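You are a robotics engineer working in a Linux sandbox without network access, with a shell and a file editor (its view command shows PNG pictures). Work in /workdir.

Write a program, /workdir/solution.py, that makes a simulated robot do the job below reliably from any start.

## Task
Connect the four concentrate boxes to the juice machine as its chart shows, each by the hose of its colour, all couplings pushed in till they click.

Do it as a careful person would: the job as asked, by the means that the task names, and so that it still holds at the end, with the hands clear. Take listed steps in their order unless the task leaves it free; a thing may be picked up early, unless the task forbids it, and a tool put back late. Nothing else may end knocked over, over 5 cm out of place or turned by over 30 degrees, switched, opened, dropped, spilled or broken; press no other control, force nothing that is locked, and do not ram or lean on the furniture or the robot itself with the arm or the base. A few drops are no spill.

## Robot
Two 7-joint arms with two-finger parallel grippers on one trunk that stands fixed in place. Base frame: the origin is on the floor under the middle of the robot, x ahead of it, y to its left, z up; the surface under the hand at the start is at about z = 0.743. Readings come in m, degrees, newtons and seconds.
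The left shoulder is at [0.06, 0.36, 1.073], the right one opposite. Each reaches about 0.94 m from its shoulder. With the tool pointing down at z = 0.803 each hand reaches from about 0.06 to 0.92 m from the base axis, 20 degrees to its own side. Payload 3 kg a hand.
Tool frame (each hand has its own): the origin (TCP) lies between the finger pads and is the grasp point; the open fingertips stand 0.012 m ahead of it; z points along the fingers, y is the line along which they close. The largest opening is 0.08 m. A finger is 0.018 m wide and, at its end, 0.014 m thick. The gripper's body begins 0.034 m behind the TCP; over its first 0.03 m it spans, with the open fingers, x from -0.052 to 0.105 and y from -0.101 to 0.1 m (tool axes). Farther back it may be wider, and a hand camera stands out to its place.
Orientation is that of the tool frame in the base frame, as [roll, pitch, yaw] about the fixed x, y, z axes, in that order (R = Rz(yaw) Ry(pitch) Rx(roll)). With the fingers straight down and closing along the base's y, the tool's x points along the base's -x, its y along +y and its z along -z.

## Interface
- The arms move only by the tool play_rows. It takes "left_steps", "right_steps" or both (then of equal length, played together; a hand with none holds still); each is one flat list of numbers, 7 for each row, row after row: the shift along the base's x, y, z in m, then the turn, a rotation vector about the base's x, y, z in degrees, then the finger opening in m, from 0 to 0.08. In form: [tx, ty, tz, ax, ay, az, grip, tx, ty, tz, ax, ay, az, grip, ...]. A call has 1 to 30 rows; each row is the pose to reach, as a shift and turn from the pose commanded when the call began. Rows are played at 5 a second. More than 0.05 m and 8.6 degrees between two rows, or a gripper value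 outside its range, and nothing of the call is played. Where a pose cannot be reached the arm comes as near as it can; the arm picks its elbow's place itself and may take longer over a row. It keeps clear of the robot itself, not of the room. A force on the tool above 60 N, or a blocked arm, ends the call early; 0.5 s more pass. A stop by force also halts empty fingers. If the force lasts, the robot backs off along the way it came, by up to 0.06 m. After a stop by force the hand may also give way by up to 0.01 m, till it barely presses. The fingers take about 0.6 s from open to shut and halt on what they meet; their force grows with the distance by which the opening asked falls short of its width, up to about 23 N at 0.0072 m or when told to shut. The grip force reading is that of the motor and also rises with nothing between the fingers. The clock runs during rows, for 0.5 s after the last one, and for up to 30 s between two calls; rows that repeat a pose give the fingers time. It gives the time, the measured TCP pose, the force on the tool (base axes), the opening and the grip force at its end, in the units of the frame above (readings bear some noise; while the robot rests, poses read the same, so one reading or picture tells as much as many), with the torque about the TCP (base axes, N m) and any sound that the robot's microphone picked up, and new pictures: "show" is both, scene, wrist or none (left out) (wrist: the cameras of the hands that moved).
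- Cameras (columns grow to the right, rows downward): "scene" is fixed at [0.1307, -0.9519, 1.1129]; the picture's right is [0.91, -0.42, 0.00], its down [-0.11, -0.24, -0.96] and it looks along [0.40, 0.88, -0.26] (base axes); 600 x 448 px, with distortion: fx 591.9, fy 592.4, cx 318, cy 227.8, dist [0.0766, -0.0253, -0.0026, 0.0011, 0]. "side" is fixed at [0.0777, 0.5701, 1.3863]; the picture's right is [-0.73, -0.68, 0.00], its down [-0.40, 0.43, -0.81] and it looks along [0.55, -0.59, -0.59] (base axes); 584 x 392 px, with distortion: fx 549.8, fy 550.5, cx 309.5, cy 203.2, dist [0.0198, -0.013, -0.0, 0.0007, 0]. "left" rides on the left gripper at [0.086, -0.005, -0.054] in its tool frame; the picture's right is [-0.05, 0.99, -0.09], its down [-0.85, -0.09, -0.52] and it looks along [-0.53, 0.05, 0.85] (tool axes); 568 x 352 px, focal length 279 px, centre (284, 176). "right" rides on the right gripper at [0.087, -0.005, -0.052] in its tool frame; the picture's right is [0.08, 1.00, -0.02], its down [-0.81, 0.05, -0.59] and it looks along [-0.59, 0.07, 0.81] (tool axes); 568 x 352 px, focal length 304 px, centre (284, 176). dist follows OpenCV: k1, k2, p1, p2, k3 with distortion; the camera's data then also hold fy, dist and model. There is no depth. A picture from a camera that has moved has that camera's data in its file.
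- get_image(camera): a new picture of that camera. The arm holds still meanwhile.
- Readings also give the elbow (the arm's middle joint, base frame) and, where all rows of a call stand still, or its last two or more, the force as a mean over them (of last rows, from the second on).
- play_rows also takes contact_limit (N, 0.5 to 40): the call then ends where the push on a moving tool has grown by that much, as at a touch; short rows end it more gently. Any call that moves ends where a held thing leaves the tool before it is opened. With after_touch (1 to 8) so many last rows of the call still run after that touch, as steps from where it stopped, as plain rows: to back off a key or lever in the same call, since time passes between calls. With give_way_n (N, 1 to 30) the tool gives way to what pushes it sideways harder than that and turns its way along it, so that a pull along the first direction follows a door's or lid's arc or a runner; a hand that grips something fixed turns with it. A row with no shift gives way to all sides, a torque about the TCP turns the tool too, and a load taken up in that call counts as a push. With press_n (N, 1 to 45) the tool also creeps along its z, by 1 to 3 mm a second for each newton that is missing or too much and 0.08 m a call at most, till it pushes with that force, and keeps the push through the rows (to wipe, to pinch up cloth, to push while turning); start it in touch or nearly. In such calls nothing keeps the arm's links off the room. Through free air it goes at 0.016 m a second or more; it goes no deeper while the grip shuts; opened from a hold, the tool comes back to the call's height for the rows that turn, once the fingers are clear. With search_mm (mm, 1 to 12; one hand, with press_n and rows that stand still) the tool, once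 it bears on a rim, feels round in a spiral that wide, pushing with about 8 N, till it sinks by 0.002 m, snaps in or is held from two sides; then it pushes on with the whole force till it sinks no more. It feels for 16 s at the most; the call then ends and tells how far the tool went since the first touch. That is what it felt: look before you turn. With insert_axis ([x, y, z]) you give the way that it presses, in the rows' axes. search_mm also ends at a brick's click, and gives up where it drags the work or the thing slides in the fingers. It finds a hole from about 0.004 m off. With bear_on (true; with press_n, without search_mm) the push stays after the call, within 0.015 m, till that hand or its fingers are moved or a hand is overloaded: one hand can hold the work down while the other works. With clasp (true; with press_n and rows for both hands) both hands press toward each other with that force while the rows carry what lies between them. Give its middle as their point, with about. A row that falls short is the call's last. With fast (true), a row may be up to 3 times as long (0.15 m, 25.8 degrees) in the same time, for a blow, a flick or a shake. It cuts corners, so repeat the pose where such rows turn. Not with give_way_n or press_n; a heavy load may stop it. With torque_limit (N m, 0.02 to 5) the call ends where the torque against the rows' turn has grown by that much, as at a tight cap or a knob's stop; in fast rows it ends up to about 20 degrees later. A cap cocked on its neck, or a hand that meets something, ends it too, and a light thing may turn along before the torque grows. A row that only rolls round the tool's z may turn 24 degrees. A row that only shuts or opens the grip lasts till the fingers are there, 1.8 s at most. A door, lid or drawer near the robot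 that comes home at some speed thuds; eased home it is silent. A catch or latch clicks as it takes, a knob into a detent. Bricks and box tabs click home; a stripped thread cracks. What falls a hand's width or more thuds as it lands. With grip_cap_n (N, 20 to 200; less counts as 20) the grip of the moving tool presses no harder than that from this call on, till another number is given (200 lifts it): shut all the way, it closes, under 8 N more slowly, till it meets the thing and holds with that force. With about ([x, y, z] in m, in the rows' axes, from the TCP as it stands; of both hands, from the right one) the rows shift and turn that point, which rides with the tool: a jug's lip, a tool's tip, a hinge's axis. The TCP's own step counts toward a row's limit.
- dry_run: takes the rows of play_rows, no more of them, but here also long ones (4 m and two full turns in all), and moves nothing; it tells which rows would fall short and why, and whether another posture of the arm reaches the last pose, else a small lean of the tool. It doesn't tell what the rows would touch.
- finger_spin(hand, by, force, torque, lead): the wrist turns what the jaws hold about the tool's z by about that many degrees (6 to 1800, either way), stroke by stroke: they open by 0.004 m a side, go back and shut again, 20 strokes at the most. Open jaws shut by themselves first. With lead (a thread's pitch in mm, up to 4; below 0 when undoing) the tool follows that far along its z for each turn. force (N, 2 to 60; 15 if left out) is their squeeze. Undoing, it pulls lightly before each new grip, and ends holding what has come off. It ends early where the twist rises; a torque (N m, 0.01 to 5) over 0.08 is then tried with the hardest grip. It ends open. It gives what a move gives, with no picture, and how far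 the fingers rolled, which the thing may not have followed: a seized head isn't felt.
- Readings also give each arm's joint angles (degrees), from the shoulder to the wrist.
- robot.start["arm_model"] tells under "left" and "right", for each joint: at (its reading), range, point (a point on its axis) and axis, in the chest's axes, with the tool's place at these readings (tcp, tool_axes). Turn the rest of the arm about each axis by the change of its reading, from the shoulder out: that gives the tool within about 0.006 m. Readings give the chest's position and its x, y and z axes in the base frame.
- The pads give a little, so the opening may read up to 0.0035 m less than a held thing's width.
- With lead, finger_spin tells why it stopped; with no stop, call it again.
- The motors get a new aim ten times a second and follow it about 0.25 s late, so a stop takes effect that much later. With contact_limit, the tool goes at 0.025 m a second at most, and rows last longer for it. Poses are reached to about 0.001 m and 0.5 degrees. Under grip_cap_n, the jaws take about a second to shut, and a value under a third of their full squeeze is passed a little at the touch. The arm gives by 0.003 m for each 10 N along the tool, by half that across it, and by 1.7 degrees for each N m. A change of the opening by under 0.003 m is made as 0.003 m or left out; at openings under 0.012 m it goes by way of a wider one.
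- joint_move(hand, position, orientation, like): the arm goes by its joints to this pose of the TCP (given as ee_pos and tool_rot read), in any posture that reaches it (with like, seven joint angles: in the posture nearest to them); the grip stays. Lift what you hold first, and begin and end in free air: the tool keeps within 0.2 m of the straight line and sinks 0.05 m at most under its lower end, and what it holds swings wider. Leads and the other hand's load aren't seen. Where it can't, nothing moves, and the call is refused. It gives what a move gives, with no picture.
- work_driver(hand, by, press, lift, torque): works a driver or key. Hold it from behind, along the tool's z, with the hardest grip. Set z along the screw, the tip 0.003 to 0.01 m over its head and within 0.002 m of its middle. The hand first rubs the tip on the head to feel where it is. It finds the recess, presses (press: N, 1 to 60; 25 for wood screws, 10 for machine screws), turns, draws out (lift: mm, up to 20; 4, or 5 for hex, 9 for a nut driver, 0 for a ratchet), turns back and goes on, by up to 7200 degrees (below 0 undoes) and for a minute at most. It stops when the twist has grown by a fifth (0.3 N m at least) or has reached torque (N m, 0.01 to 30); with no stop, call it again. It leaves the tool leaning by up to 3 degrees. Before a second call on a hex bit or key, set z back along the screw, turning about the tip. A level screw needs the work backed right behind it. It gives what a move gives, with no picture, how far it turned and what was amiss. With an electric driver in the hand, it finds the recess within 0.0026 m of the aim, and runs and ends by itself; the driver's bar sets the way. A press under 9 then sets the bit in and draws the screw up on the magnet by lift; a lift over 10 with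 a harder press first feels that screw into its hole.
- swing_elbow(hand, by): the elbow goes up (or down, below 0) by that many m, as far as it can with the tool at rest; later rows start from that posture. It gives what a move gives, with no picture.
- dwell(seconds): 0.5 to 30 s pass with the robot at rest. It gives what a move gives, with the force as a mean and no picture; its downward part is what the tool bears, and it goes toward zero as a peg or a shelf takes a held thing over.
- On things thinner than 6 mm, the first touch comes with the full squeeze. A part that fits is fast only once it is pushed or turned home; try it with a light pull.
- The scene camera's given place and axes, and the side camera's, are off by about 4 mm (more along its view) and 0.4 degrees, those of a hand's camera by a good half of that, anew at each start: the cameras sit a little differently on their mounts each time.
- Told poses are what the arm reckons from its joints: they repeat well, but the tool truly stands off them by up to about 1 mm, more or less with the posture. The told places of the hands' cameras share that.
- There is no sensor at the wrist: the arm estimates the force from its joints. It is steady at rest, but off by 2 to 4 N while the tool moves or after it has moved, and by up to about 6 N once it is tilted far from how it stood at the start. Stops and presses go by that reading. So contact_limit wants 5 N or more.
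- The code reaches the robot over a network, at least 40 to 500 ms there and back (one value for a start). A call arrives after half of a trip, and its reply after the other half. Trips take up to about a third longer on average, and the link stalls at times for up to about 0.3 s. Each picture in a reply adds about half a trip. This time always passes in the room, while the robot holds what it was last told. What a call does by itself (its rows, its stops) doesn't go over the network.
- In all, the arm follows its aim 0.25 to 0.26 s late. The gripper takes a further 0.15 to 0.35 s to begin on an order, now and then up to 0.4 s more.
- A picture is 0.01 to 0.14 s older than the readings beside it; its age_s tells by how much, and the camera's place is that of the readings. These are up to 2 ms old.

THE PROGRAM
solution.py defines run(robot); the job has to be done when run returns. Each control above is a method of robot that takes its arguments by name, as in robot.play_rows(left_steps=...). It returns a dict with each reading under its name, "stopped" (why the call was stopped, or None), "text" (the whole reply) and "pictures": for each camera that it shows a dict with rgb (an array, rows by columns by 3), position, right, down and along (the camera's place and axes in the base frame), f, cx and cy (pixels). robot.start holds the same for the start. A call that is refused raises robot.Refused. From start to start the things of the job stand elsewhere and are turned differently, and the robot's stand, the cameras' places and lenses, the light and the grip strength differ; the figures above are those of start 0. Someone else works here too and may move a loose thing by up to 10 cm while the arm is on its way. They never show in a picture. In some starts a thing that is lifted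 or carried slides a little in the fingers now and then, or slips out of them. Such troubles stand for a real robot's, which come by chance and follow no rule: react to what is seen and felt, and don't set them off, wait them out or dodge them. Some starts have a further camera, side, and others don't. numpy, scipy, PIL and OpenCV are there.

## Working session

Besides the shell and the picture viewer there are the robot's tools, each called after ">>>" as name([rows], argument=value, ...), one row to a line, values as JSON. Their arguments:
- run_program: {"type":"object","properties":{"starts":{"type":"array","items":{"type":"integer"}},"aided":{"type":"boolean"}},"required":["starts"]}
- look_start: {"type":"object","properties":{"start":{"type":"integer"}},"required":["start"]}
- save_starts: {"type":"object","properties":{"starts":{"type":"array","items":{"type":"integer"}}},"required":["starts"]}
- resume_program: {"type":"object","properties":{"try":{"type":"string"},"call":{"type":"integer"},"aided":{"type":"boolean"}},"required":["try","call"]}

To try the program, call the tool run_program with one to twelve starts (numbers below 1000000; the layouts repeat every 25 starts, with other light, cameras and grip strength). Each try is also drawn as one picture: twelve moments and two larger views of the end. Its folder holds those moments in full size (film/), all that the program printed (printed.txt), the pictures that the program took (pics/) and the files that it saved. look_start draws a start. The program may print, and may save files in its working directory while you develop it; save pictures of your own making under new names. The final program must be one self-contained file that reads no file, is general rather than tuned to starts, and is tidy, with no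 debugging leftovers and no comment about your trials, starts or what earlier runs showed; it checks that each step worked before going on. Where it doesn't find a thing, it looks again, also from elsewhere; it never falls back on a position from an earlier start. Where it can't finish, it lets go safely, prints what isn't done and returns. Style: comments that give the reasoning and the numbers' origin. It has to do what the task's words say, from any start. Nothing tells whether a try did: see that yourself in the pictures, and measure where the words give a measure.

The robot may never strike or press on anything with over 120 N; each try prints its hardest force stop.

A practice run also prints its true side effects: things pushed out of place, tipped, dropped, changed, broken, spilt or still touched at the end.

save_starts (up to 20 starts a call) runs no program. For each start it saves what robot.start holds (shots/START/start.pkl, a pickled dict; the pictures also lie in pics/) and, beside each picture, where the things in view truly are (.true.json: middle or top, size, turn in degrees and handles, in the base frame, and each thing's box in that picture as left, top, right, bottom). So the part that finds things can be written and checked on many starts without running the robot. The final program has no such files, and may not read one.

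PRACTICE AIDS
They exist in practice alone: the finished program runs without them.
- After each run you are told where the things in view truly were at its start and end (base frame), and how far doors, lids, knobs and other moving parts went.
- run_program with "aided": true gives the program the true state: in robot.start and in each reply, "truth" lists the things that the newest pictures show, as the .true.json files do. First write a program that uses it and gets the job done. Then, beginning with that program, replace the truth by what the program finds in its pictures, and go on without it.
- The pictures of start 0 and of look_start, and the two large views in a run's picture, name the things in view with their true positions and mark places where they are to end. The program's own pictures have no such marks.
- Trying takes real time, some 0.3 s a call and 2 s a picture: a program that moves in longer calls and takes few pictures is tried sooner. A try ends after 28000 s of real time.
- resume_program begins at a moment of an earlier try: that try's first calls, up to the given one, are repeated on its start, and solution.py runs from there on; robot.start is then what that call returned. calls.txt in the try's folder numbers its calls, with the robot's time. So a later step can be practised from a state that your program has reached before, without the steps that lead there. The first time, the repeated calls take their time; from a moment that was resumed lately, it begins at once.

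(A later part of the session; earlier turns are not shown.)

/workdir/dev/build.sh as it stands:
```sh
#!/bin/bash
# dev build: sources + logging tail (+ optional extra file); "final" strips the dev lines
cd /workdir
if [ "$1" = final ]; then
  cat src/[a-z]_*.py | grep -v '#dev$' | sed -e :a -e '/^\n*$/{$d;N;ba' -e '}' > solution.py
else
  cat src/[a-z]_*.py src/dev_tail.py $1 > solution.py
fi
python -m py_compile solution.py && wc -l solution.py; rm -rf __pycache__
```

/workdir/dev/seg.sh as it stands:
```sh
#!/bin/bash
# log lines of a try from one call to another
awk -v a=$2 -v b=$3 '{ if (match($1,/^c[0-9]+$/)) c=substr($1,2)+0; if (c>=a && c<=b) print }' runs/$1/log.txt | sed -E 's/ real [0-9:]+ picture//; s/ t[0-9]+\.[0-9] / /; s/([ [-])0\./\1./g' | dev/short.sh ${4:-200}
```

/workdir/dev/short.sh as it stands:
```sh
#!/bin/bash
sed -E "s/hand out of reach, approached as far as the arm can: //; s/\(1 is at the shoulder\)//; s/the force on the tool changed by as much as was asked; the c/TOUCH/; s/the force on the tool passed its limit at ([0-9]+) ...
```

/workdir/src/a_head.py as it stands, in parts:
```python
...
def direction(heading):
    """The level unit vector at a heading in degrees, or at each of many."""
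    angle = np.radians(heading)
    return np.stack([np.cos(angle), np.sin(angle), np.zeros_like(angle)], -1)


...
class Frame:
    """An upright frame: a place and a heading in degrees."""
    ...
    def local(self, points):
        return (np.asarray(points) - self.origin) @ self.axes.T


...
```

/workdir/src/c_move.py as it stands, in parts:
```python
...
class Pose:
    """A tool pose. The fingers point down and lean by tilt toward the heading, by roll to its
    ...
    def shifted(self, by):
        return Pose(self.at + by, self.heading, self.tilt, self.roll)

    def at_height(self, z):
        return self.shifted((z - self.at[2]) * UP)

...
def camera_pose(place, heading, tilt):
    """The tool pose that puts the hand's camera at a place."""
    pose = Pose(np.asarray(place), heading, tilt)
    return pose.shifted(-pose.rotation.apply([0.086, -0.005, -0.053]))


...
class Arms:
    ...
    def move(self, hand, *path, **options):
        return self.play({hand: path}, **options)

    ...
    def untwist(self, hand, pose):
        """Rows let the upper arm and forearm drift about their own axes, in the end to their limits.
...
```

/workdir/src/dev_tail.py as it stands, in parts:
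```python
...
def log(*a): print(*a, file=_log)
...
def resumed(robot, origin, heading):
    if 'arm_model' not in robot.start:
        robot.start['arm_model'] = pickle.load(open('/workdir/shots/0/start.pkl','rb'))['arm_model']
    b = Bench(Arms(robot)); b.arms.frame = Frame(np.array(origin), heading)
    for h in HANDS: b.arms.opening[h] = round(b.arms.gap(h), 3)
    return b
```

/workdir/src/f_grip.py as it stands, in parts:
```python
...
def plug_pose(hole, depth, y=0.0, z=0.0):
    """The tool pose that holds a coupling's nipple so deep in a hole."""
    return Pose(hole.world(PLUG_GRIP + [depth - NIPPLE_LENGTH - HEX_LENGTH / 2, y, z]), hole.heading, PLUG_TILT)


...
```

```bash
cd /workdir && dev/seg.sh 016_start206 64 74 230 | grep -v ' l \['; dev/seg.sh 016_start206 252 259 230| grep -v ' l \['; dev/seg.sh 016_start202 222 229 230| grep -v ' l \['; grep -h '^machine' runs/016_start20[26]/log.txt
```

```text
 c64 r [-.0775 -.2609 .0666] -1 30 0 F [-.6,-3.3,-.6] g .0171 J 161 -14 -13 28 {cl11} 
 c65 r [-.0719 -.2605 .0564] -1 30 0 F [-.2,-2.0,1.0] g .0171 J 161 -14 -15 28 {cl11} 
 c66 r [-.0519 -.261 .0556] -1 30 0 F [-1.3,-1.7,-.2] g .0171 J 163 -15 -12 28 {cl7} TOUCH 
 c67 r [-.0361 -.26 .0593] -1 30 -0 F [-2.9,-2.7,-2.0] g .0168 J 163 -28 -9 39 {pr28,se6} SANK; the comm ['went: [.0157,.0008,.0032]','heard: snap']
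 depth [.0209 .001 .0028] True
plug purple/box CLICK
 c68 r [-.0361 -.26 .0592] -1 30 -0 F [-1.6,-2.6,-.5] g .0168 J 163 -28 -9 39 
 c69 r [-.0366 -.2613 .0582] -1 30 -0 F [-1.7,-2.9,-1.4] g .0339 J 163 -28 -9 39 
 c70 r [-.0511 -.2601 .0979] -1 30 -0 F [-.8,-2.2,-.9] g .0339 J 163 -29 -7 39 
 c71 r [-.0512 -.2604 .0985] -1 30 -0 F [-.4,-2.6,-1.1] g .0479 J 163 -29 -7 39 
 c72 r [-.0523 -.2628 .1072] -1 30 -0 F [-.4,-2.2,-1.3] g .0479 J 164 -29 -5 38 MISS .158 ['right row 1 (row 1: joint 3 at its end ; short by .029 m and .0 degrees)']
 c73 r [-.2818 -.2637 .4358] 0 -7 -0 F [-.7,-.9,.1] g .0798 J 144 -15 87 28 
 untwist right [144.2 -15.5]
 c74 r [-.281 -.265 .4367] -0 -7 -0 F [.4,-1.6,.9] g .0798 J -3 0 85 13 
 c252 r [-.0353 -.4054 .0594] 0 29 -0 F [-1.0,-2.3,-2.2] g .0171 J 139 -89 -30 96 {pr28,se6} SANK; the comm ['went: [.0158,.0017,.0033]','heard: snap']
 depth [.0217 .0016 .0029] True
plug yellow/box CLICK
 c253 r [-.0353 -.4055 .0593] 0 29 -0 F [-3.8,-1.0,.6] g .0171 J 139 -89 -30 96 
 c254 r [-.0352 -.4054 .0595] 0 29 -0 F [-.2,-2.1,-.7] g .0339 J 139 -89 -30 96 
 c255 r [-.05 -.4059 .0985] 0 29 -0 F [-.5,-1.9,-.8] g .0339 J 135 -94 -32 100 
 c256 r [-.0501 -.4059 .0983] 0 29 -0 F [-.5,-2.1,-.7] g .0479 J 135 -94 -32 100 
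 c257 r [-.0515 -.4059 .1731] 0 30 -0 F [-1.9,-2.4,.7] g .0479 J 134 -115 -32 119 MISS .103 ['right row 3 (row 3: joint 6,7 at its end ; short by .04 m and 1.0 degrees']
 c258 r [-.0604 -.4027 .1777] 0 30 -1 F [-.2,-1.4,-.4] g .0801 J 134 -116 -32 119 MISS .367 ['right row 1 (row 1: joint 6,7 at its end ; short by .032 m and 4.0 degree']
 untwist left [-18.2 -10.6]
 untwist right [ 133.9 -116. ]
 c222 r [-.0283 -.0288 .0563] 0 28 -1 F [-.5,-1.2,.2] g .0177 J -1 137 -18 -114 {pr28,se6} SANK; the comm ['went: [.0095,-.0012,.0005]','heard: snap']
 depth [ .0207 .0002 -.0002] True
plug yellow/machine CLICK
 c223 r [-.0283 -.0288 .0563] 0 28 -1 F [-.5,-1.2,.9] g .0177 J -1 137 -18 -114 
 c224 r [-.0283 -.0289 .0563] 0 28 -1 F [-.2,-1.0,1.1] g .0337 J -1 137 -18 -114 
 c225 r [-.0427 -.0299 .096 ] 0 28 -1 F [1.0,-1.2,.4] g .0337 J 0 137 -20 -115 
 c226 r [-.0427 -.0295 .0961] 0 28 -1 F [.8,-1.1,1.0] g .0476 J 0 137 -20 -115 
 c227 r [-.0437 -.0298 .2324] 0 29 -0 F [.8,-.7,1.6] g .0476 J -5 163 -32 -144 MISS .078 ['right row 4 (row 4: joint 5,6 at its end ; short by .018 m and .0 degree']
 c228 r [-.0513 -.037 .2368] -0 28 -0 F [-.4,-.7,.8] g .0796 J -5 164 -32 -145 MISS .381 ['right row 1 (row 1: joint 5,6 at its end ; short by .032 m and 3.0 degree']
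 untwist left [-13.1 -7.7]
 untwist right [ -5.1 164. ]
machine Frame(origin=array([ 0.6999, -0.2264,  0.7365]), heading=np.float64(-7.0))
machine Frame(origin=array([ 0.724, -0.005,  0.743]), heading=np.float64(0.5))
```

```bash
cd /workdir && cat > dev/exp.py <<'EOF'
def run(robot):
    b = resumed(robot, [0.724,-0.005,0.7443], 0.5); a = b.arms; h='right'; s=-1
    J=lambda: ' '.join('%d'%v for v in a.last[h+'_joint angles'])
    def up(p,z): return Pose(p.at-p.tilt/1000*direction(p.heading),p.heading).at_height(z)
    ov=camera_pose([-.36,.27*s,.5],0,-7)
    a.move('left',Pose(a.frame.local([0.4,0.55,1.2]),0))
    for x,y,hd,hy in ((-.3,-.4,-90,-.41),(-.28,-.2,-70,.029),(-.15,-.42,-60,-.26),(-.25,.0,80,-.087),(-.2,-.5,-100,-.26),(-.16,-.25,-110,-.087),(-.3,-.33,-20,-.35)):
        a.move(h,ov); j0=J(); a.untwist(h,ov); o=[j0,J()]
        g=Pose(np.array([x,y,.04]),hd,30); hole=Frame(np.array([-.085,hy,.05])); q=plug_pose(hole,0)
        def m(tag,*p,**k): ok=a.move(h,*p,**k); o.append(tag+('' if ok else '!')+' '+J())
        m('over',up(g,.25)); m('low',up(g,.09),step=.015); m('grip',g,step=.01); m('lift',up(g,.09),step=.01); m('carry',up(q,.09).shifted(-.03*direction(0)),step=.015); m('plug',q,step=.01); m('still',hold=15)
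        m('out',up(q,.11),step=.015); m('up',up(q,.25))
        log('X',(x,y,hd,hy),' | '.join(o))
EOF
dev/build.sh dev/exp.py
```

```text
1205 solution.py
```

>>> resume_program(try="016_start206", call=4)

```text
start 206: the program ran to its end; ended at 178 s after 72 calls; force stops 3, the hardest at 77 N; side effects: none; picture: runs/018_start206/film.png
truly, at the start (base frame, m): orange hose middle [0.613, -0.057, 0.749]; orange coupling middle [0.613, 0.229, 0.753], turned 172.0 degrees; orange coupling middle [0.613, -0.343, 0.753], turned 140.0 degrees; green hose middle [0.483, -0.097, 0.751]; green coupling middle [0.421, 0.173, 0.753], turned -12.0 degrees; green coupling middle [0.481, -0.381, 0.753], turned 155.0 degrees; purple hose middle [0.625, -0.135, 0.751]; purple coupling middle [0.69, 0.143, 0.753], turned 160.0 degrees; purple coupling middle [0.578, -0.417, 0.753], turned 5.0 degrees; yellow hose middle [0.495, 0.003, 0.75]; yellow coupling middle [0.511, 0.285, 0.753], turned -5.0 degrees; yellow coupling middle [0.527, -0.269, 0.754], turned -68.0 degrees; apple concentrate box middle [0.746, 0.27, 0.839], turned -64.0 degrees; orange concentrate box middle [0.753, 0.471, 0.839], turned -29.0 degrees; grape concentrate box middle [0.746, -0.248, 0.839], turned -99.0 degrees; pineapple concentrate box middle [0.783, -0.461, 0.839], turned -122.0 degrees
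truly, at the end (base frame, m): orange hose middle [0.613, -0.057, 0.749]; orange coupling middle [0.613, 0.229, 0.753], turned 172.0 degrees; orange coupling middle [0.613, -0.343, 0.753], turned 140.0 degrees; green hose middle [0.483, -0.097, 0.751]; green coupling middle [0.421, 0.173, 0.753], turned -12.0 degrees; green coupling middle [0.481, -0.381, 0.753], turned 155.0 degrees; purple hose middle [0.625, -0.135, 0.751]; purple coupling middle [0.69, 0.143, 0.753], turned 160.0 degrees; purple coupling middle [0.578, -0.417, 0.753], turned 5.0 degrees; yellow hose middle [0.495, 0.003, 0.75]; yellow coupling middle [0.511, 0.285, 0.753], turned -5.0 degrees; yellow coupling middle [0.527, -0.269, 0.754], turned -68.0 degrees; grape concentrate box middle [0.748, -0.248, 0.839], turned -100.0 degrees; pineapple concentrate box middle [0.783, -0.461, 0.839], turned -122.0 degrees
```

```bash
cd /workdir; grep '^X' runs/018_start206/log.txt
```

```text
X (-0.3, -0.4, -90, -0.41) 6 -25 4 126 3 85 9 | 6 -25 4 126 3 85 9 | over -15 -26 13 157 8 48 80 | low -18 1 15 162 -1 16 87 | grip 66 30 -58 157 -18 11 118 | lift 49 2 -50 161 6 16 81 | carry 21 16 -26 141 17 24 -20 | plug -37 35 38 139 39 -25 -51 | still -37 35 38 139 39 -25 -51 | out 27 17 -32 135 18 30 -19 | up 31 -1 -37 132 -1 49 -6
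X (-0.28, -0.2, -70, 0.029) 36 -27 -20 127 -7 85 20 | 36 -27 -20 127 -7 85 20 | over 29 -16 -3 148 0 47 95 | low 28 7 -2 152 1 19 94 | grip 86 32 -51 148 -11 20 118 | lift 68 9 -39 152 17 20 82 | carry 55 31 -16 114 13 36 29 | plug 71 45 -33 117 5 1 45 | still 71 45 -33 117 5 1 45 | out 53 31 -16 109 13 40 28 | up 54 19 -18 106 7 56 32
X (-0.15, -0.42, -60, -0.26) 46 -29 -27 126 -9 85 23 | 46 -29 -27 126 -9 85 23 | over 31 -2 -36 132 -1 49 55 | low 28 20 -30 135 21 28 39 | grip 50 42 -45 139 15 0 59 | lift 26 20 -28 135 20 27 40 | carry 28 15 -15 141 9 24 4 | plug 19 30 -5 142 12 -21 2 | still 19 30 -5 142 12 -21 2 | out 29 16 -17 135 9 29 3 | up 30 0 -19 131 0 49 10
X (-0.25, 0.0, 80, -0.087) 32 -26 -16 127 -5 85 18 | 32 -26 -16 127 -5 85 18 | over 49 1 -10 129 0 49 -42 | low 50 19 -11 133 8 27 -47 | grip -2 39 45 131 58 -5 -109 | lift 52 20 -13 132 10 28 -49 | carry 59 25 -28 128 22 31 13 | plug 59 38 -25 129 25 -9 15 | still 59 38 -25 130 25 -9 15 | out 59 26 -31 122 22 36 12 | up 64 10 -37 120 7 52 22
X (-0.2, -0.5, -100, -0.26) 56 -32 -34 126 -15 87 27 | 56 -32 -34 126 -15 87 27 | over 34 -6 -48 135 -6 48 90 | low 27 20 -38 138 27 27 65 | grip 49 44 -52 137 14 20 89 | lift 27 20 -37 138 26 27 66 | carry 27 15 -15 141 9 24 3 | plug 19 29 -5 141 12 -20 2 | still 19 29 -5 141 12 -20 2 | out 29 16 -18 135 9 29 3 | up 30 0 -20 131 0 49 10
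X (-0.16, -0.25, -110, -0.087) 33 -27 -17 127 -5 84 18 | 33 -27 -17 127 -5 84 18 | over -84 -49 87 123 53 70 87 | low! -87 -53 103 130 71 47 80 | grip! -86 -60 103 129 66 46 86 | lift! -87 -55 104 129 70 44 81 | carry -88 -43 119 124 53 46 -5 | plug -98 -50 136 119 91 8 -34 | still -98 -50 136 119 91 8 -34 | out -92 -43 119 120 52 49 -6 | up -79 -34 100 117 38 61 1
X (-0.3, -0.33, -20, -0.35) -48 -39 44 125 25 92 -13 | 16 -25 -3 126 0 85 12 | over 8 -31 -3 161 -2 50 26 | low 8 -1 -3 166 0 14 25 | grip -93 -42 123 150 148 14 -85 | lift -75 -12 90 164 39 19 -2 | carry -121 -25 126 140 41 31 -29 | plug -127 -38 137 128 121 15 -96 | still -127 -38 138 128 121 15 -95 | out -113 -33 117 133 48 40 -33 | up -87 -25 84 131 31 55 -23
```

```bash
cd /workdir && wc -l src/*.py && cat src/a_head.py src/c_move.py
```

```text
  107 src/a_head.py
  232 src/b_see.py
  156 src/c_move.py
  181 src/d_push.py
   32 src/dev_tail.py
  201 src/e_bench.py
  121 src/f_grip.py
  162 src/g_job.py
 1192 total
"""Connect four concentrate boxes to the juice machine, each by the hose of its colour."""
import contextlib
import itertools
from dataclasses import dataclass

import cv2
import numpy as np
from scipy import ndimage
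from scipy.spatial.transform import Rotation

UP = np.array([0.0, 0.0, 1.0])
HANDS = {"left": 1, "right": -1}  # the sign of y on each hand's side
COLOURS = ("orange", "yellow", "green", "purple")  # by rising hue

# Sizes of the parts in m, by triangulation from the hand cameras and by touch.
BOX_DEPTH, BOX_WIDTH, BOX_HEIGHT = 0.16, 0.105, 0.188
HOLE_HEIGHT = 0.05  # of ports and box sockets alike
HEX_LENGTH, HEX_WIDTH, NIPPLE_LENGTH = 0.030, 0.018, 0.016
HOSE_LENGTH, HOSE_WIDTH = 0.52, 0.007

# Once the machine is found, everything is reckoned in its frame: the origin lies on the table
# under the middle of the port block's face, x leads into the machine and y to the left.
PORT_Y = (0.087, 0.029, -0.029, -0.087)  # ports 1 to 4
ROW_Z = (0.325, 0.271, 0.217, 0.163)  # chart rows 1 to 4
CHART_X = 0.049
RAIL_X, RAIL_END_Y = 0.162, 0.46  # the fixed rail behind the boxes
FOOT_X, FOOT_END_Y = 0.141, 0.178  # the machine's bolted feet stand out in front of it
EDGE_X, EDGE_Y = -0.333, 0.6  # the table's front and side edges
# Outlines on the table are rectangles: x, y, heading, half length, half width.
CABINET = np.array([0.249, 0, 0, 0.2, 0.154])
PORT_BLOCK = np.array([0.025, 0, 0, 0.025, 0.124])


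# ---------------------------------------------------------------------------------- geometry

def direction(heading):
    """The level unit vector at a heading in degrees, or at each of many."""
    angle = np.radians(heading)
    return np.stack([np.cos(angle), np.sin(angle), np.zeros_like(angle)], -1)


def heading_of(vector):
    return np.degrees(np.arctan2(vector[..., 1], vector[..., 0]))


def wrap(angle, period=360):
    return (angle + period / 2) % period - period / 2


def steps(low, high, step):
    """From low to high, both included."""
    return np.arange(low, high + step / 2, step)


def ramp(value, low, high):
    return np.clip((value - low) / (high - low), 0, 1)


@dataclass
class Frame:
    """An upright frame: a place and a heading in degrees."""
    origin: np.ndarray
    heading: float = 0.0

    @property
    def axes(self):
        return np.array([direction(self.heading), direction(self.heading + 90), UP])

    def world(self, points):
        return self.origin + np.asarray(points) @ self.axes

    def local(self, points):
        return (np.asarray(points) - self.origin) @ self.axes.T


def grid(x, y, z):
    """All points with these coordinates; two ranges and one number make a plane."""
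    return np.squeeze(np.stack(np.meshgrid(x, y, z, indexing="ij"), -1))


def rectangle(place, heading, back, front, half_width):
    """The outline that reaches from back to front of a place along a heading; also for arrays."""
    middle = place[..., :2] + direction(heading)[..., :2] * (front + back) / 2
    parts = (middle[..., 0], middle[..., 1], heading, (front - back) / 2, half_width)
    return np.stack(np.broadcast_arrays(*parts), -1)


def box_outline(place, heading):
    return rectangle(place, heading, -BOX_DEPTH / 2, BOX_DEPTH / 2, BOX_WIDTH / 2)


def gap(outlines, obstacles):
    """The gap from each outline to the nearest obstacle, along the best separating axis; below 0
    where they overlap."""
    def beyond_sides(one, other):
        x, y, heading, length, width = np.moveaxis(one, -1, 0)
        dx, dy = other[..., 0] - x, other[..., 1] - y
        own, turn = np.radians(heading), np.radians(other[..., 2] - heading)
        cos, sin = np.abs(np.cos(turn)), np.abs(np.sin(turn))
        return np.maximum(
            np.abs(dx * np.cos(own) + dy * np.sin(own)) - length - other[..., 3] * cos - other[..., 4] * sin,
            np.abs(dy * np.cos(own) - dx * np.sin(own)) - width - other[..., 3] * sin - other[..., 4] * cos)

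    return np.min([np.maximum(beyond_sides(outlines, obstacle), beyond_sides(obstacle, outlines))
                   for obstacle in obstacles], 0)


# ------------------------------------------------------------------------------------ moving

FINGERS_DOWN = Rotation.from_euler("y", 180, degrees=True)


@dataclass
class Pose:
    """A tool pose. The fingers point down and lean by tilt toward the heading, by roll to its
    left; they close across the heading, and the camera trails behind."""
    at: np.ndarray
    heading: float
    tilt: float = 0.0
    roll: float = 0.0

    @property
    def rotation(self):
        angles = [self.heading, -self.tilt, self.roll]
        return Rotation.from_euler("ZYX", angles, degrees=True) * FINGERS_DOWN

    def shifted(self, by):
        return Pose(self.at + by, self.heading, self.tilt, self.roll)

    def at_height(self, z):
        return self.shifted((z - self.at[2]) * UP)

    def way_to(self, goal, step):
        """Poses up to the goal, at most step m and 8 degrees apart (a row may turn 8.6)."""
        start, end = (np.array([*pose.at, pose.heading, pose.tilt, pose.roll]) for pose in (self, goal))
        change = end - start
        turn = np.hypot(abs(change[3]) + abs(change[5]), change[4])
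        count = int(max(np.linalg.norm(change[:3]) / step, turn / 8)) + 1
        return [Pose(row[:3], *row[3:]) for row in np.linspace(start, end, count + 1)[1:]]


def camera_pose(place, heading, tilt):
    """The tool pose that puts the hand's camera at a place."""
    pose = Pose(np.asarray(place), heading, tilt)
    return pose.shifted(-pose.rotation.apply([0.086, -0.005, -0.053]))


def hand_room(at, heading, tilt, obstacles):
    """How far a low hand stays off some obstacles. Its outline from above was found by touch: the
    wide body, a lug in front of it and the camera behind; higher up, the wrist leans out further."""
    parts = (rectangle(at, heading, -0.035 - tilt / 900, 0.03 - tilt / 1100, 0.102),
             rectangle(at, heading, 0, 0.053 - tilt / 1000, 0.025),
             rectangle(at, heading, -0.12 - tilt / 1000, -0.03, 0.048))
    wrist = rectangle(at, heading, -0.07 - tilt / 220, -tilt / 600, 0.07)
    return np.min([gap(part, obstacles) for part in parts] + [gap(wrist, [CABINET])], 0)


class Arms:
    """The robot, moved by poses in a frame, with its latest readings."""

    def __init__(self, robot):
        self.robot, self.last = robot, robot.start
        self.model = robot.start["arm_model"]
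        self.frame = Frame(np.zeros(3))
        self.opening = dict.fromkeys(HANDS, 0.08)
        self.clicks = 0

    def pose(self, hand):
        rotation = Rotation.from_euler("xyz", self.last[f"{hand}_tool_rot"], degrees=True)
        heading, pitch, roll = (rotation * FINGERS_DOWN.inv()).as_euler("ZYX", degrees=True)
        at = self.frame.local(self.last[f"{hand}_ee_pos"])
        return Pose(at, self.unwound(hand, at, heading - self.frame.heading), -pitch, roll)

    def gap(self, hand):
        return self.last[f"{hand}_finger_gap"]

    def force(self, hand):
        return self.frame.axes @ self.last[f"{hand}_force"]

    def shoulder(self, hand):
        return self.frame.local(np.add(self.last["chest position"], self.model[hand]["point"][0]))

    def easy_heading(self, hand, at):
        """The heading at which the wrist's last joint is in mid range: with the fingers down, that
        joint reads the heading less the bearing from the shoulder, mirrored on the right."""
        return HANDS[hand] * np.mean(self.model[hand]["range"][-1]) + heading_of(at - self.shoulder(hand))

    def unwound(self, hand, at, heading):
        """The same heading, as the number that the wrist gets to without passing its limit."""
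        easy = self.easy_heading(hand, at)
        return easy + wrap(heading - easy)

    def reserve(self, hand, at, heading, tilt):
        """How far inside the arm's reach poses lie, in m; a degree of the wrist counts as 1 mm.
        The lengths and angles are those of the arm's model, with the elbow up."""
        lean = np.radians(tilt)
        flange = at - 0.207 * (np.sin(lean) * direction(heading) - np.cos(lean) * UP)
        twist = np.abs(wrap(heading - self.easy_heading(hand, flange)))
        span = flange - self.shoulder(hand)
        outward = np.arctan(np.tan(lean) * np.cos(np.radians(heading - heading_of(span))))
        ahead = np.hypot(span[..., 0], span[..., 1]) - 0.088 * np.cos(outward)
        down = 0.088 * np.sin(outward) - span[..., 2]
        stretch = np.hypot(ahead, down)  # to the wrist, by an upper arm of 0.327 and a forearm of 0.393
        slope = np.arctan2(down, ahead) + np.arccos(np.minimum(1, (stretch + 0.0475 / stretch) / 0.786))
        bend = np.degrees(slope + outward) + 12 - 90  # backward, from the forearm's axis
        return np.min([0.703 - stretch, stretch - 0.22, (152 - twist) / 1000, (28 - bend) / 1000], 0)

    def play(self, paths, step=0.045, hold=0, **options):
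        """Take each hand through its poses, then rest for hold rows. False if one fell short."""
        rows = {}
        for hand, path in paths.items():
            rows[hand] = [self.pose(hand)]
            for goal in path:
                goal = Pose(goal.at, self.unwound(hand, goal.at, goal.heading), goal.tilt, goal.roll)
                rows[hand] += rows[hand][-1].way_to(goal, step)
        count = max(map(len, rows.values())) + hold
        # 20 rows a call keep its whole turn under the 180 degrees that a rotation vector can tell.
        for first in range(1, count, 20):
            call = {}
            for hand, poses in rows.items():
                poses = poses + poses[-1:] * (count - len(poses))
                start = poses[first - 1]
                call[f"{hand}_steps"] = [
                    float(number) for pose in poses[first:first + 20] for number in (
                        *(pose.at - start.at) @ self.frame.axes,
                        *(pose.rotation * start.rotation.inv()).as_rotvec(degrees=True) @ self.frame.axes,
                        self.opening[hand])]
            self.last = self.robot.play_rows(**call, **options)
            trace_call(self, paths, options, first + 20 >= count)  #dev
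            self.clicks += any("heard" in line and "snap" in line for line in self.last["text"].splitlines())
            if self.last["stopped"] or "out of reach" in self.last["text"]:
                return False
        return True

    def move(self, hand, *path, **options):
        return self.play({hand: path}, **options)

    def feel(self, hand, *path):
        """Move slowly, as is due among things, and stop at a touch or a taut hose."""
        return self.move(hand, *path, step=0.02, contact_limit=11)

    def grip(self, hand, opening):
        self.opening[hand] = opening
        self.move(hand, hold=1)

    def untwist(self, hand, pose):
        """Rows let the upper arm and forearm drift about their own axes, in the end to their limits.
        In free air, take up a pose with a posture like the one at the start."""
        twists = np.take(self.last[f"{hand}_joint angles"], [2, 4])
        if np.abs(twists).max() > 35 or np.linalg.norm(self.pose(hand).at - pose.at) > 0.01:
            rotation = Pose(pose.at, pose.heading + self.frame.heading, pose.tilt).rotation
            with contextlib.suppress(self.robot.Refused):
                self.last = self.robot.joint_move(
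                    hand=hand, position=self.frame.world(pose.at).tolist(),
                    orientation=rotation.as_euler("xyz", degrees=True).tolist(), like=self.model[hand]["at"])
            log('  untwist', hand, twists); trace_call(self, {hand: [pose]}, {})  #dev

    def picture(self, hand):
        reply = self.robot.get_image(camera=hand)
        trace_picture(self, hand, reply)  #dev
        return reply["pictures"][hand]
```

```bash
cd /workdir && cat src/b_see.py
```

```text
# ------------------------------------------------------------------------------------ seeing

class View:
    """A hand camera's picture that can be read at points given in a frame."""

    def __init__(self, picture, frame, cast=1.0):
        self.position = frame.local(picture["position"])
        self.axes = np.array([picture["right"], picture["down"], picture["along"]]) @ frame.axes.T
        self.focal, self.centre = picture["f"], np.array([picture["cx"], picture["cy"]])
        rgb = np.asarray(picture["rgb"], np.float32)
        # The colour cast is divided out, less so near 255, where clipping has already removed it.
        self.rgb = np.float32(rgb / (cast + (1 - cast) * (rgb / 255) ** 12))
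        self.layers = colour_layers(self.rgb)

    def pixels(self, points):
        seen = (np.asarray(points) - self.position) @ self.axes.T
        return seen[..., :2] / np.maximum(seen[..., 2:], 1e-3) * self.focal + self.centre

    def read(self, points, image=None):
        """The picture, or a layer of its size, at a grid of points; 0 where out of view."""
        at = np.float32(self.pixels(points))
        return cv2.remap(self.rgb if image is None else image, at, None, cv2.INTER_LINEAR)

    def distance(self, points):
        """How far points are; 10 m more outside the picture or in its last quarter, where the
        fingers are."""
        share = self.pixels(points) / self.rgb.shape[1::-1]
        hidden = ((share < 0) | (share > [1, 0.75])).any(-1)
        return np.linalg.norm(points - self.position, axis=-1) + 10 * hidden

    def blank(self, corners):
        """Take a convex thing out of the colour layers."""
        pixels = np.clip(self.pixels(corners.reshape(-1, 3)), -20000, 20000)
        for layer in self.layers.values():
            cv2.fillConvexPoly(layer, cv2.convexHull(np.int32(pixels)), 0)


def nearest_view(views, point):
    return min(views, key=lambda view: np.linalg.norm(view.position - point))


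def paint_at(views, colours, points):
    """How clearly a grid of points has one of these colours, each in the nearest view of it."""
    nearest = np.argmin([view.distance(points) for view in views], 0)
    return np.choose(nearest, [view.read(points, sum(view.layers[name] for name in colours)) for view in views])


def colour_layers(rgb):
    """For each colour, from 0 to 1, how clearly each pixel has it."""
    hue, saturation, value = cv2.split(cv2.cvtColor(rgb, cv2.COLOR_RGB2HSV))
    vivid = ramp(saturation, 0.08, 0.33) * ramp(saturation * value, 15, 40)
    # Floor tiles and bare cardboard are faintly warm, so warm colours have to be stronger.
    warm = ramp(saturation, 0.12, 0.42) * ramp(saturation * value, 35, 65) * (hue > 10) * (hue < 75)
    # Bright light shifts orange toward yellow, so the border between them rises with it.
    yellow = ramp(hue - 8.5 * ramp(value, 120, 220), 33, 39)
    layers = (warm * (1 - yellow), warm * yellow,
              vivid * (hue >= 75) * (hue < 150), vivid * (hue > 250) * (hue < 320))
    return dict(zip(COLOURS, np.float32(layers)))


def colour_cast(view):
    """A camera's colour cast, from the grey steel of the table."""
    table = view.read(grid(steps(-0.32, -0.08, 0.004), steps(-0.55, 0.55, 0.004), 0))
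    high, low = table.max(2), table.min(2)
    grey = table[(low > 0.6 * high) & (high > 60) & (high < 235)]
    return np.median(grey / grey.mean(1, keepdims=True), 0) if len(grey) else 1.0


def main_hue(rgb):
    """The hue of a patch's paint; lettering covers less than half of it."""
    hue, saturation, value = cv2.split(cv2.cvtColor(rgb, cv2.COLOR_RGB2HSV))
    purity = saturation * value / (value + 40)
    return np.median(hue[purity >= np.median(purity)])


def by_hue(hues):
    """Which of four hues is each colour's, by their order; None unless they are four distinct ones."""
    if len(hues) != len(COLOURS) or np.diff(np.sort(hues)).min() < 8:
        return None
    return dict(zip(COLOURS, np.argsort(hues)))


def match(image, template, mask=None):
    """Normalised correlation of a template at each place where it lies wholly in the image."""
    mask = None if mask is None else np.uint8(mask)
    score = cv2.matchTemplate(image, np.float32(template), cv2.TM_CCOEFF_NORMED, mask=mask)
    return np.where(np.abs(score) <= 1, score, 0)


def cover(image, template):
    """The image's mean under a template, at the same places as match."""
    return cv2.matchTemplate(image, np.float32(template / template.sum()), cv2.TM_CCORR)


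def peaks(score, cells_apart, least):
    return np.argwhere((score == ndimage.maximum_filter(score, int(cells_apart))) & (score > least))


def distinct(fits, apart):
    """Of (score, frame) pairs, best first, those that don't lie near a better one."""
    kept = []
    for score, frame in sorted(fits, key=lambda fit: -fit[0]):
        if all(np.linalg.norm(frame.origin - other.origin) > apart for _, other in kept):
            kept.append((score, frame))
    return kept


def best_of(fits):
    """The frame of the best of some (score, frame) pairs; None if there are none."""
    return max(fits, key=lambda fit: fit[0], default=(0, None))[1]


def padded(offsets, span):
    """The range that a template of this span covers when shifted by each of the offsets."""
    return offsets[0] + span[0] + (span[1] - span[0]) * np.arange(len(offsets) + len(span) - 1)


def fit_chart(views, guess, turns, xs, y_reach, z_reach, step):
    """Machine frames near a guess in which the chart's pattern of ink fits, with their scores."""
    y, z = steps(-0.14, 0.14, step), steps(0.133, 0.359, step)
    Y, Z = np.meshgrid(y, z, indexing="ij")
    off_row = np.min([np.abs(Z - row) for row in ROW_Z], 0)
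    off_number, off_label = np.abs(Y - 0.1105), np.abs(Y + 0.056)
    ink = (off_row < 0.0225) & ((off_number < 0.0215) | (off_label < 0.078))
    ink |= (off_row < 0.005) & (np.abs(Y) < 0.13) | (Z > 0.356)  # joining lines, heading
    lettering = (off_row < 0.019) & ((off_number < 0.015) | (off_label < 0.052))
    ys, zs = steps(-y_reach, y_reach, step), steps(-z_reach, z_reach, step)
    paleness = [view.rgb.min(2) for view in views]  # every ink is dark in some channel
    for turn, x in itertools.product(turns, xs):
        frame = Frame(guess.origin, guess.heading + turn)
        plane = frame.world(grid(CHART_X + x, padded(ys, y), padded(zs, z)))
        score = np.mean([match(view.read(plane, pale), ~ink, ~lettering)
                         for view, pale in zip(views, paleness)], 0)
        for i, j in peaks(score, 0.05 / step, 0.45):
            yield score[i, j], Frame(frame.world([x, ys[i], zs[j]]), frame.heading)


def find_machine(views):
    """The machine's frame, or None if its chart isn't seen."""
    ahead = Frame(np.array([0.78, 0.0, 0.743]))  # within reach, at the told height of the table
    rough = best_of(fit_chart(views, ahead, steps(-30, 30, 6), steps(-0.24, 0.24, 0.012), 0.6, 0.03, 0.005))
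    if rough is None:
        return None
    fine = fit_chart(views, rough, steps(-5, 5, 0.5), steps(-0.012, 0.012, 0.002), 0.012, 0.009, 0.0015)
    return best_of(fit for fit in fine if fit[0] > 0.6)


def read_chart(views):
    """The index of the port for each colour, or None if the labels aren't clear."""
    labels = [grid(CHART_X, steps(-0.13, 0.018, 0.002), z + steps(-0.019, 0.019, 0.002)) for z in ROW_Z]
    return by_hue([main_hue(np.vstack([view.read(label) for view in views])) for label in labels])


def fit_boxes(view, guess, turns, reach, step):
    """Frames near a guess in which a box's top, coloured with a white tape along it, fits."""
    x, y = steps(-0.088, 0.088, step), steps(-0.06, 0.06, step)
    X, Y = np.meshgrid(x, y, indexing="ij")
    top, middle = (np.abs(X) < BOX_DEPTH / 2) & (np.abs(Y) < BOX_WIDTH / 2), np.abs(Y) < 0.021
    shifts = steps(-reach, reach, step)
    # The light comes from above, so a top is paler than the sides, but much brighter.
    value, paleness = view.rgb.max(2), view.rgb.min(2)
    paint = ramp(value - paleness, 10, 45) * value
    for turn in turns:
        frame = Frame(guess.origin, guess.heading + turn)
        plane = frame.world(grid(padded(shifts, x), padded(shifts, y), BOX_HEIGHT))
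        painted, pale = view.read(plane, paint), view.read(plane, paleness)
        score = (match(painted, top & ~middle) + match(pale, top & middle, top | middle)) / 2
        score *= ramp(cover(painted, top & ~middle), 0, 80)
        for i, j in peaks(score, 0.1 / step, 0.45):
            yield score[i, j], Frame(frame.world([shifts[i], shifts[j], 0]), frame.heading)


def box_hue(view, box):
    """A number that orders boxes as their colours. Glare blurs the tops' orange and yellow, which
    the sides keep apart at 24 and 44 degrees; other hues there may be reflections."""
    x, y, _ = box.local(view.position)
    across, band = steps(-0.045, 0.045, 0.003), steps(0.115, 0.175, 0.003)
    side = (grid(np.sign(x) * BOX_DEPTH / 2, across, band) if abs(x) > abs(y)
            else grid(across, np.sign(y) * BOX_WIDTH / 2, band))
    top = grid(across, [-0.045, -0.037, -0.03, 0.03, 0.037, 0.045], BOX_HEIGHT)
    top_hue, side_hue = (main_hue(view.read(box.world(patch))) for patch in (top, side))
    return max(top_hue, 60) + min(side_hue, 45)


def find_boxes(views):
    """By colour, the frame under each box's middle, with x from its socket to its back; None
    unless all four are seen."""
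    rough = [fit for view in views
             for fit in fit_boxes(view, Frame(np.zeros(3)), steps(-90, 80, 10), 0.7, 0.008)]
    fine = [fit for _, guess in distinct(rough, 0.1)[:6]
            for fit in fit_boxes(nearest_view(views, guess.origin), guess, steps(-10, 10, 1), 0.018, 0.001)]
    # A box's ends look alike from above; the socket is in the one toward the table's front.
    boxes = [Frame(box.origin, wrap(box.heading, 180)) for score, box in distinct(fine, 0.1)[:4] if score > 0.6]
    order = by_hue([box_hue(nearest_view(views, box.origin), box) for box in boxes])
    log('boxes', ' | '.join('%.2f h%.0f %.3f %.3f %.0f' % (s, box_hue(nearest_view(views, b.origin), b), *b.origin[:2], wrap(b.heading, 180)) for s, b in sorted(distinct(fine, .1), key=lambda f: -f[1].origin[1])))  #dev
    return order and {colour: boxes[index] for colour, index in order.items()}


def fit_couplings(view, colour, middle, headings, x_reach, y_reach, step):
    """Frames in a level area in which a coupling of a colour fits, with their scores. A
    coupling's frame lies in the middle of its hexagon and heads for the nipple."""
    span = steps(-0.042, 0.042, step)
    xs, ys = steps(-x_reach, x_reach, step), steps(-y_reach, y_reach, step)
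    image = view.read(middle + grid(padded(xs, span), padded(ys, span), 0), view.layers[colour])
    scores = []
    for heading in headings:
        X, Y, _ = np.moveaxis(Frame(np.zeros(3), heading).local(grid(span, span, 0)), -1, 0)
        hexagon = ramp(HEX_LENGTH / 2 - np.abs(X), -step, step) * ramp(0.0102 - np.abs(Y), -step, step)
        # Behind the hexagon come 10 mm of bare ferrule, then the hose; the nipple is white.
        hose = (X < -0.025) * ramp(HOSE_WIDTH / 2 - np.abs(Y), -0.002, 0.002)
        near = (X > -0.04) & (X < 0.034) & (np.abs(Y) < np.where(np.abs(X) < 0.024, 0.017, 0.008))
        near &= (np.abs(X) > 0.015) | (np.abs(Y) > 0.004)  # the upper flat may glare white
        scores.append(match(image, hexagon + hose, near) * ramp(cover(image, hexagon * near), 0.1, 0.3))
    best, which = np.max(scores, 0), np.argmax(scores, 0)
    for i, j in peaks(best, 0.03 / step, 0.55):
        yield best[i, j], Frame(middle + [xs[i], ys[j], 0], headings[which[i, j]])


def trace_hose(views, colour, coupling):
    """Points 1 cm apart from a coupling's middle along its hose, as far as that is seen."""
    points = list(coupling.world(grid(-steps(0, 0.03, 0.01), 0, 0)))
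    heading, unseen = coupling.heading + 180, 0
    turns, ahead = steps(-45, 45, 3), steps(0.006, 0.03, 0.003)
    while len(points) < 100 * HOSE_LENGTH and unseen < 5:  # other hoses hide a few cm at most
        rays = points[-1] + direction(heading + turns)[:, None] * ahead[:, None]
        support = np.average(paint_at(views, [colour], rays), 1, 1 / ahead) - np.abs(turns) / 300
        unseen = 0 if support.max() > 0.2 else unseen + 1
        heading += 0 if unseen else turns[support.argmax()]
        points.append(points[-1] + 0.01 * direction(heading))
    return np.array(points[:len(points) - unseen])
```

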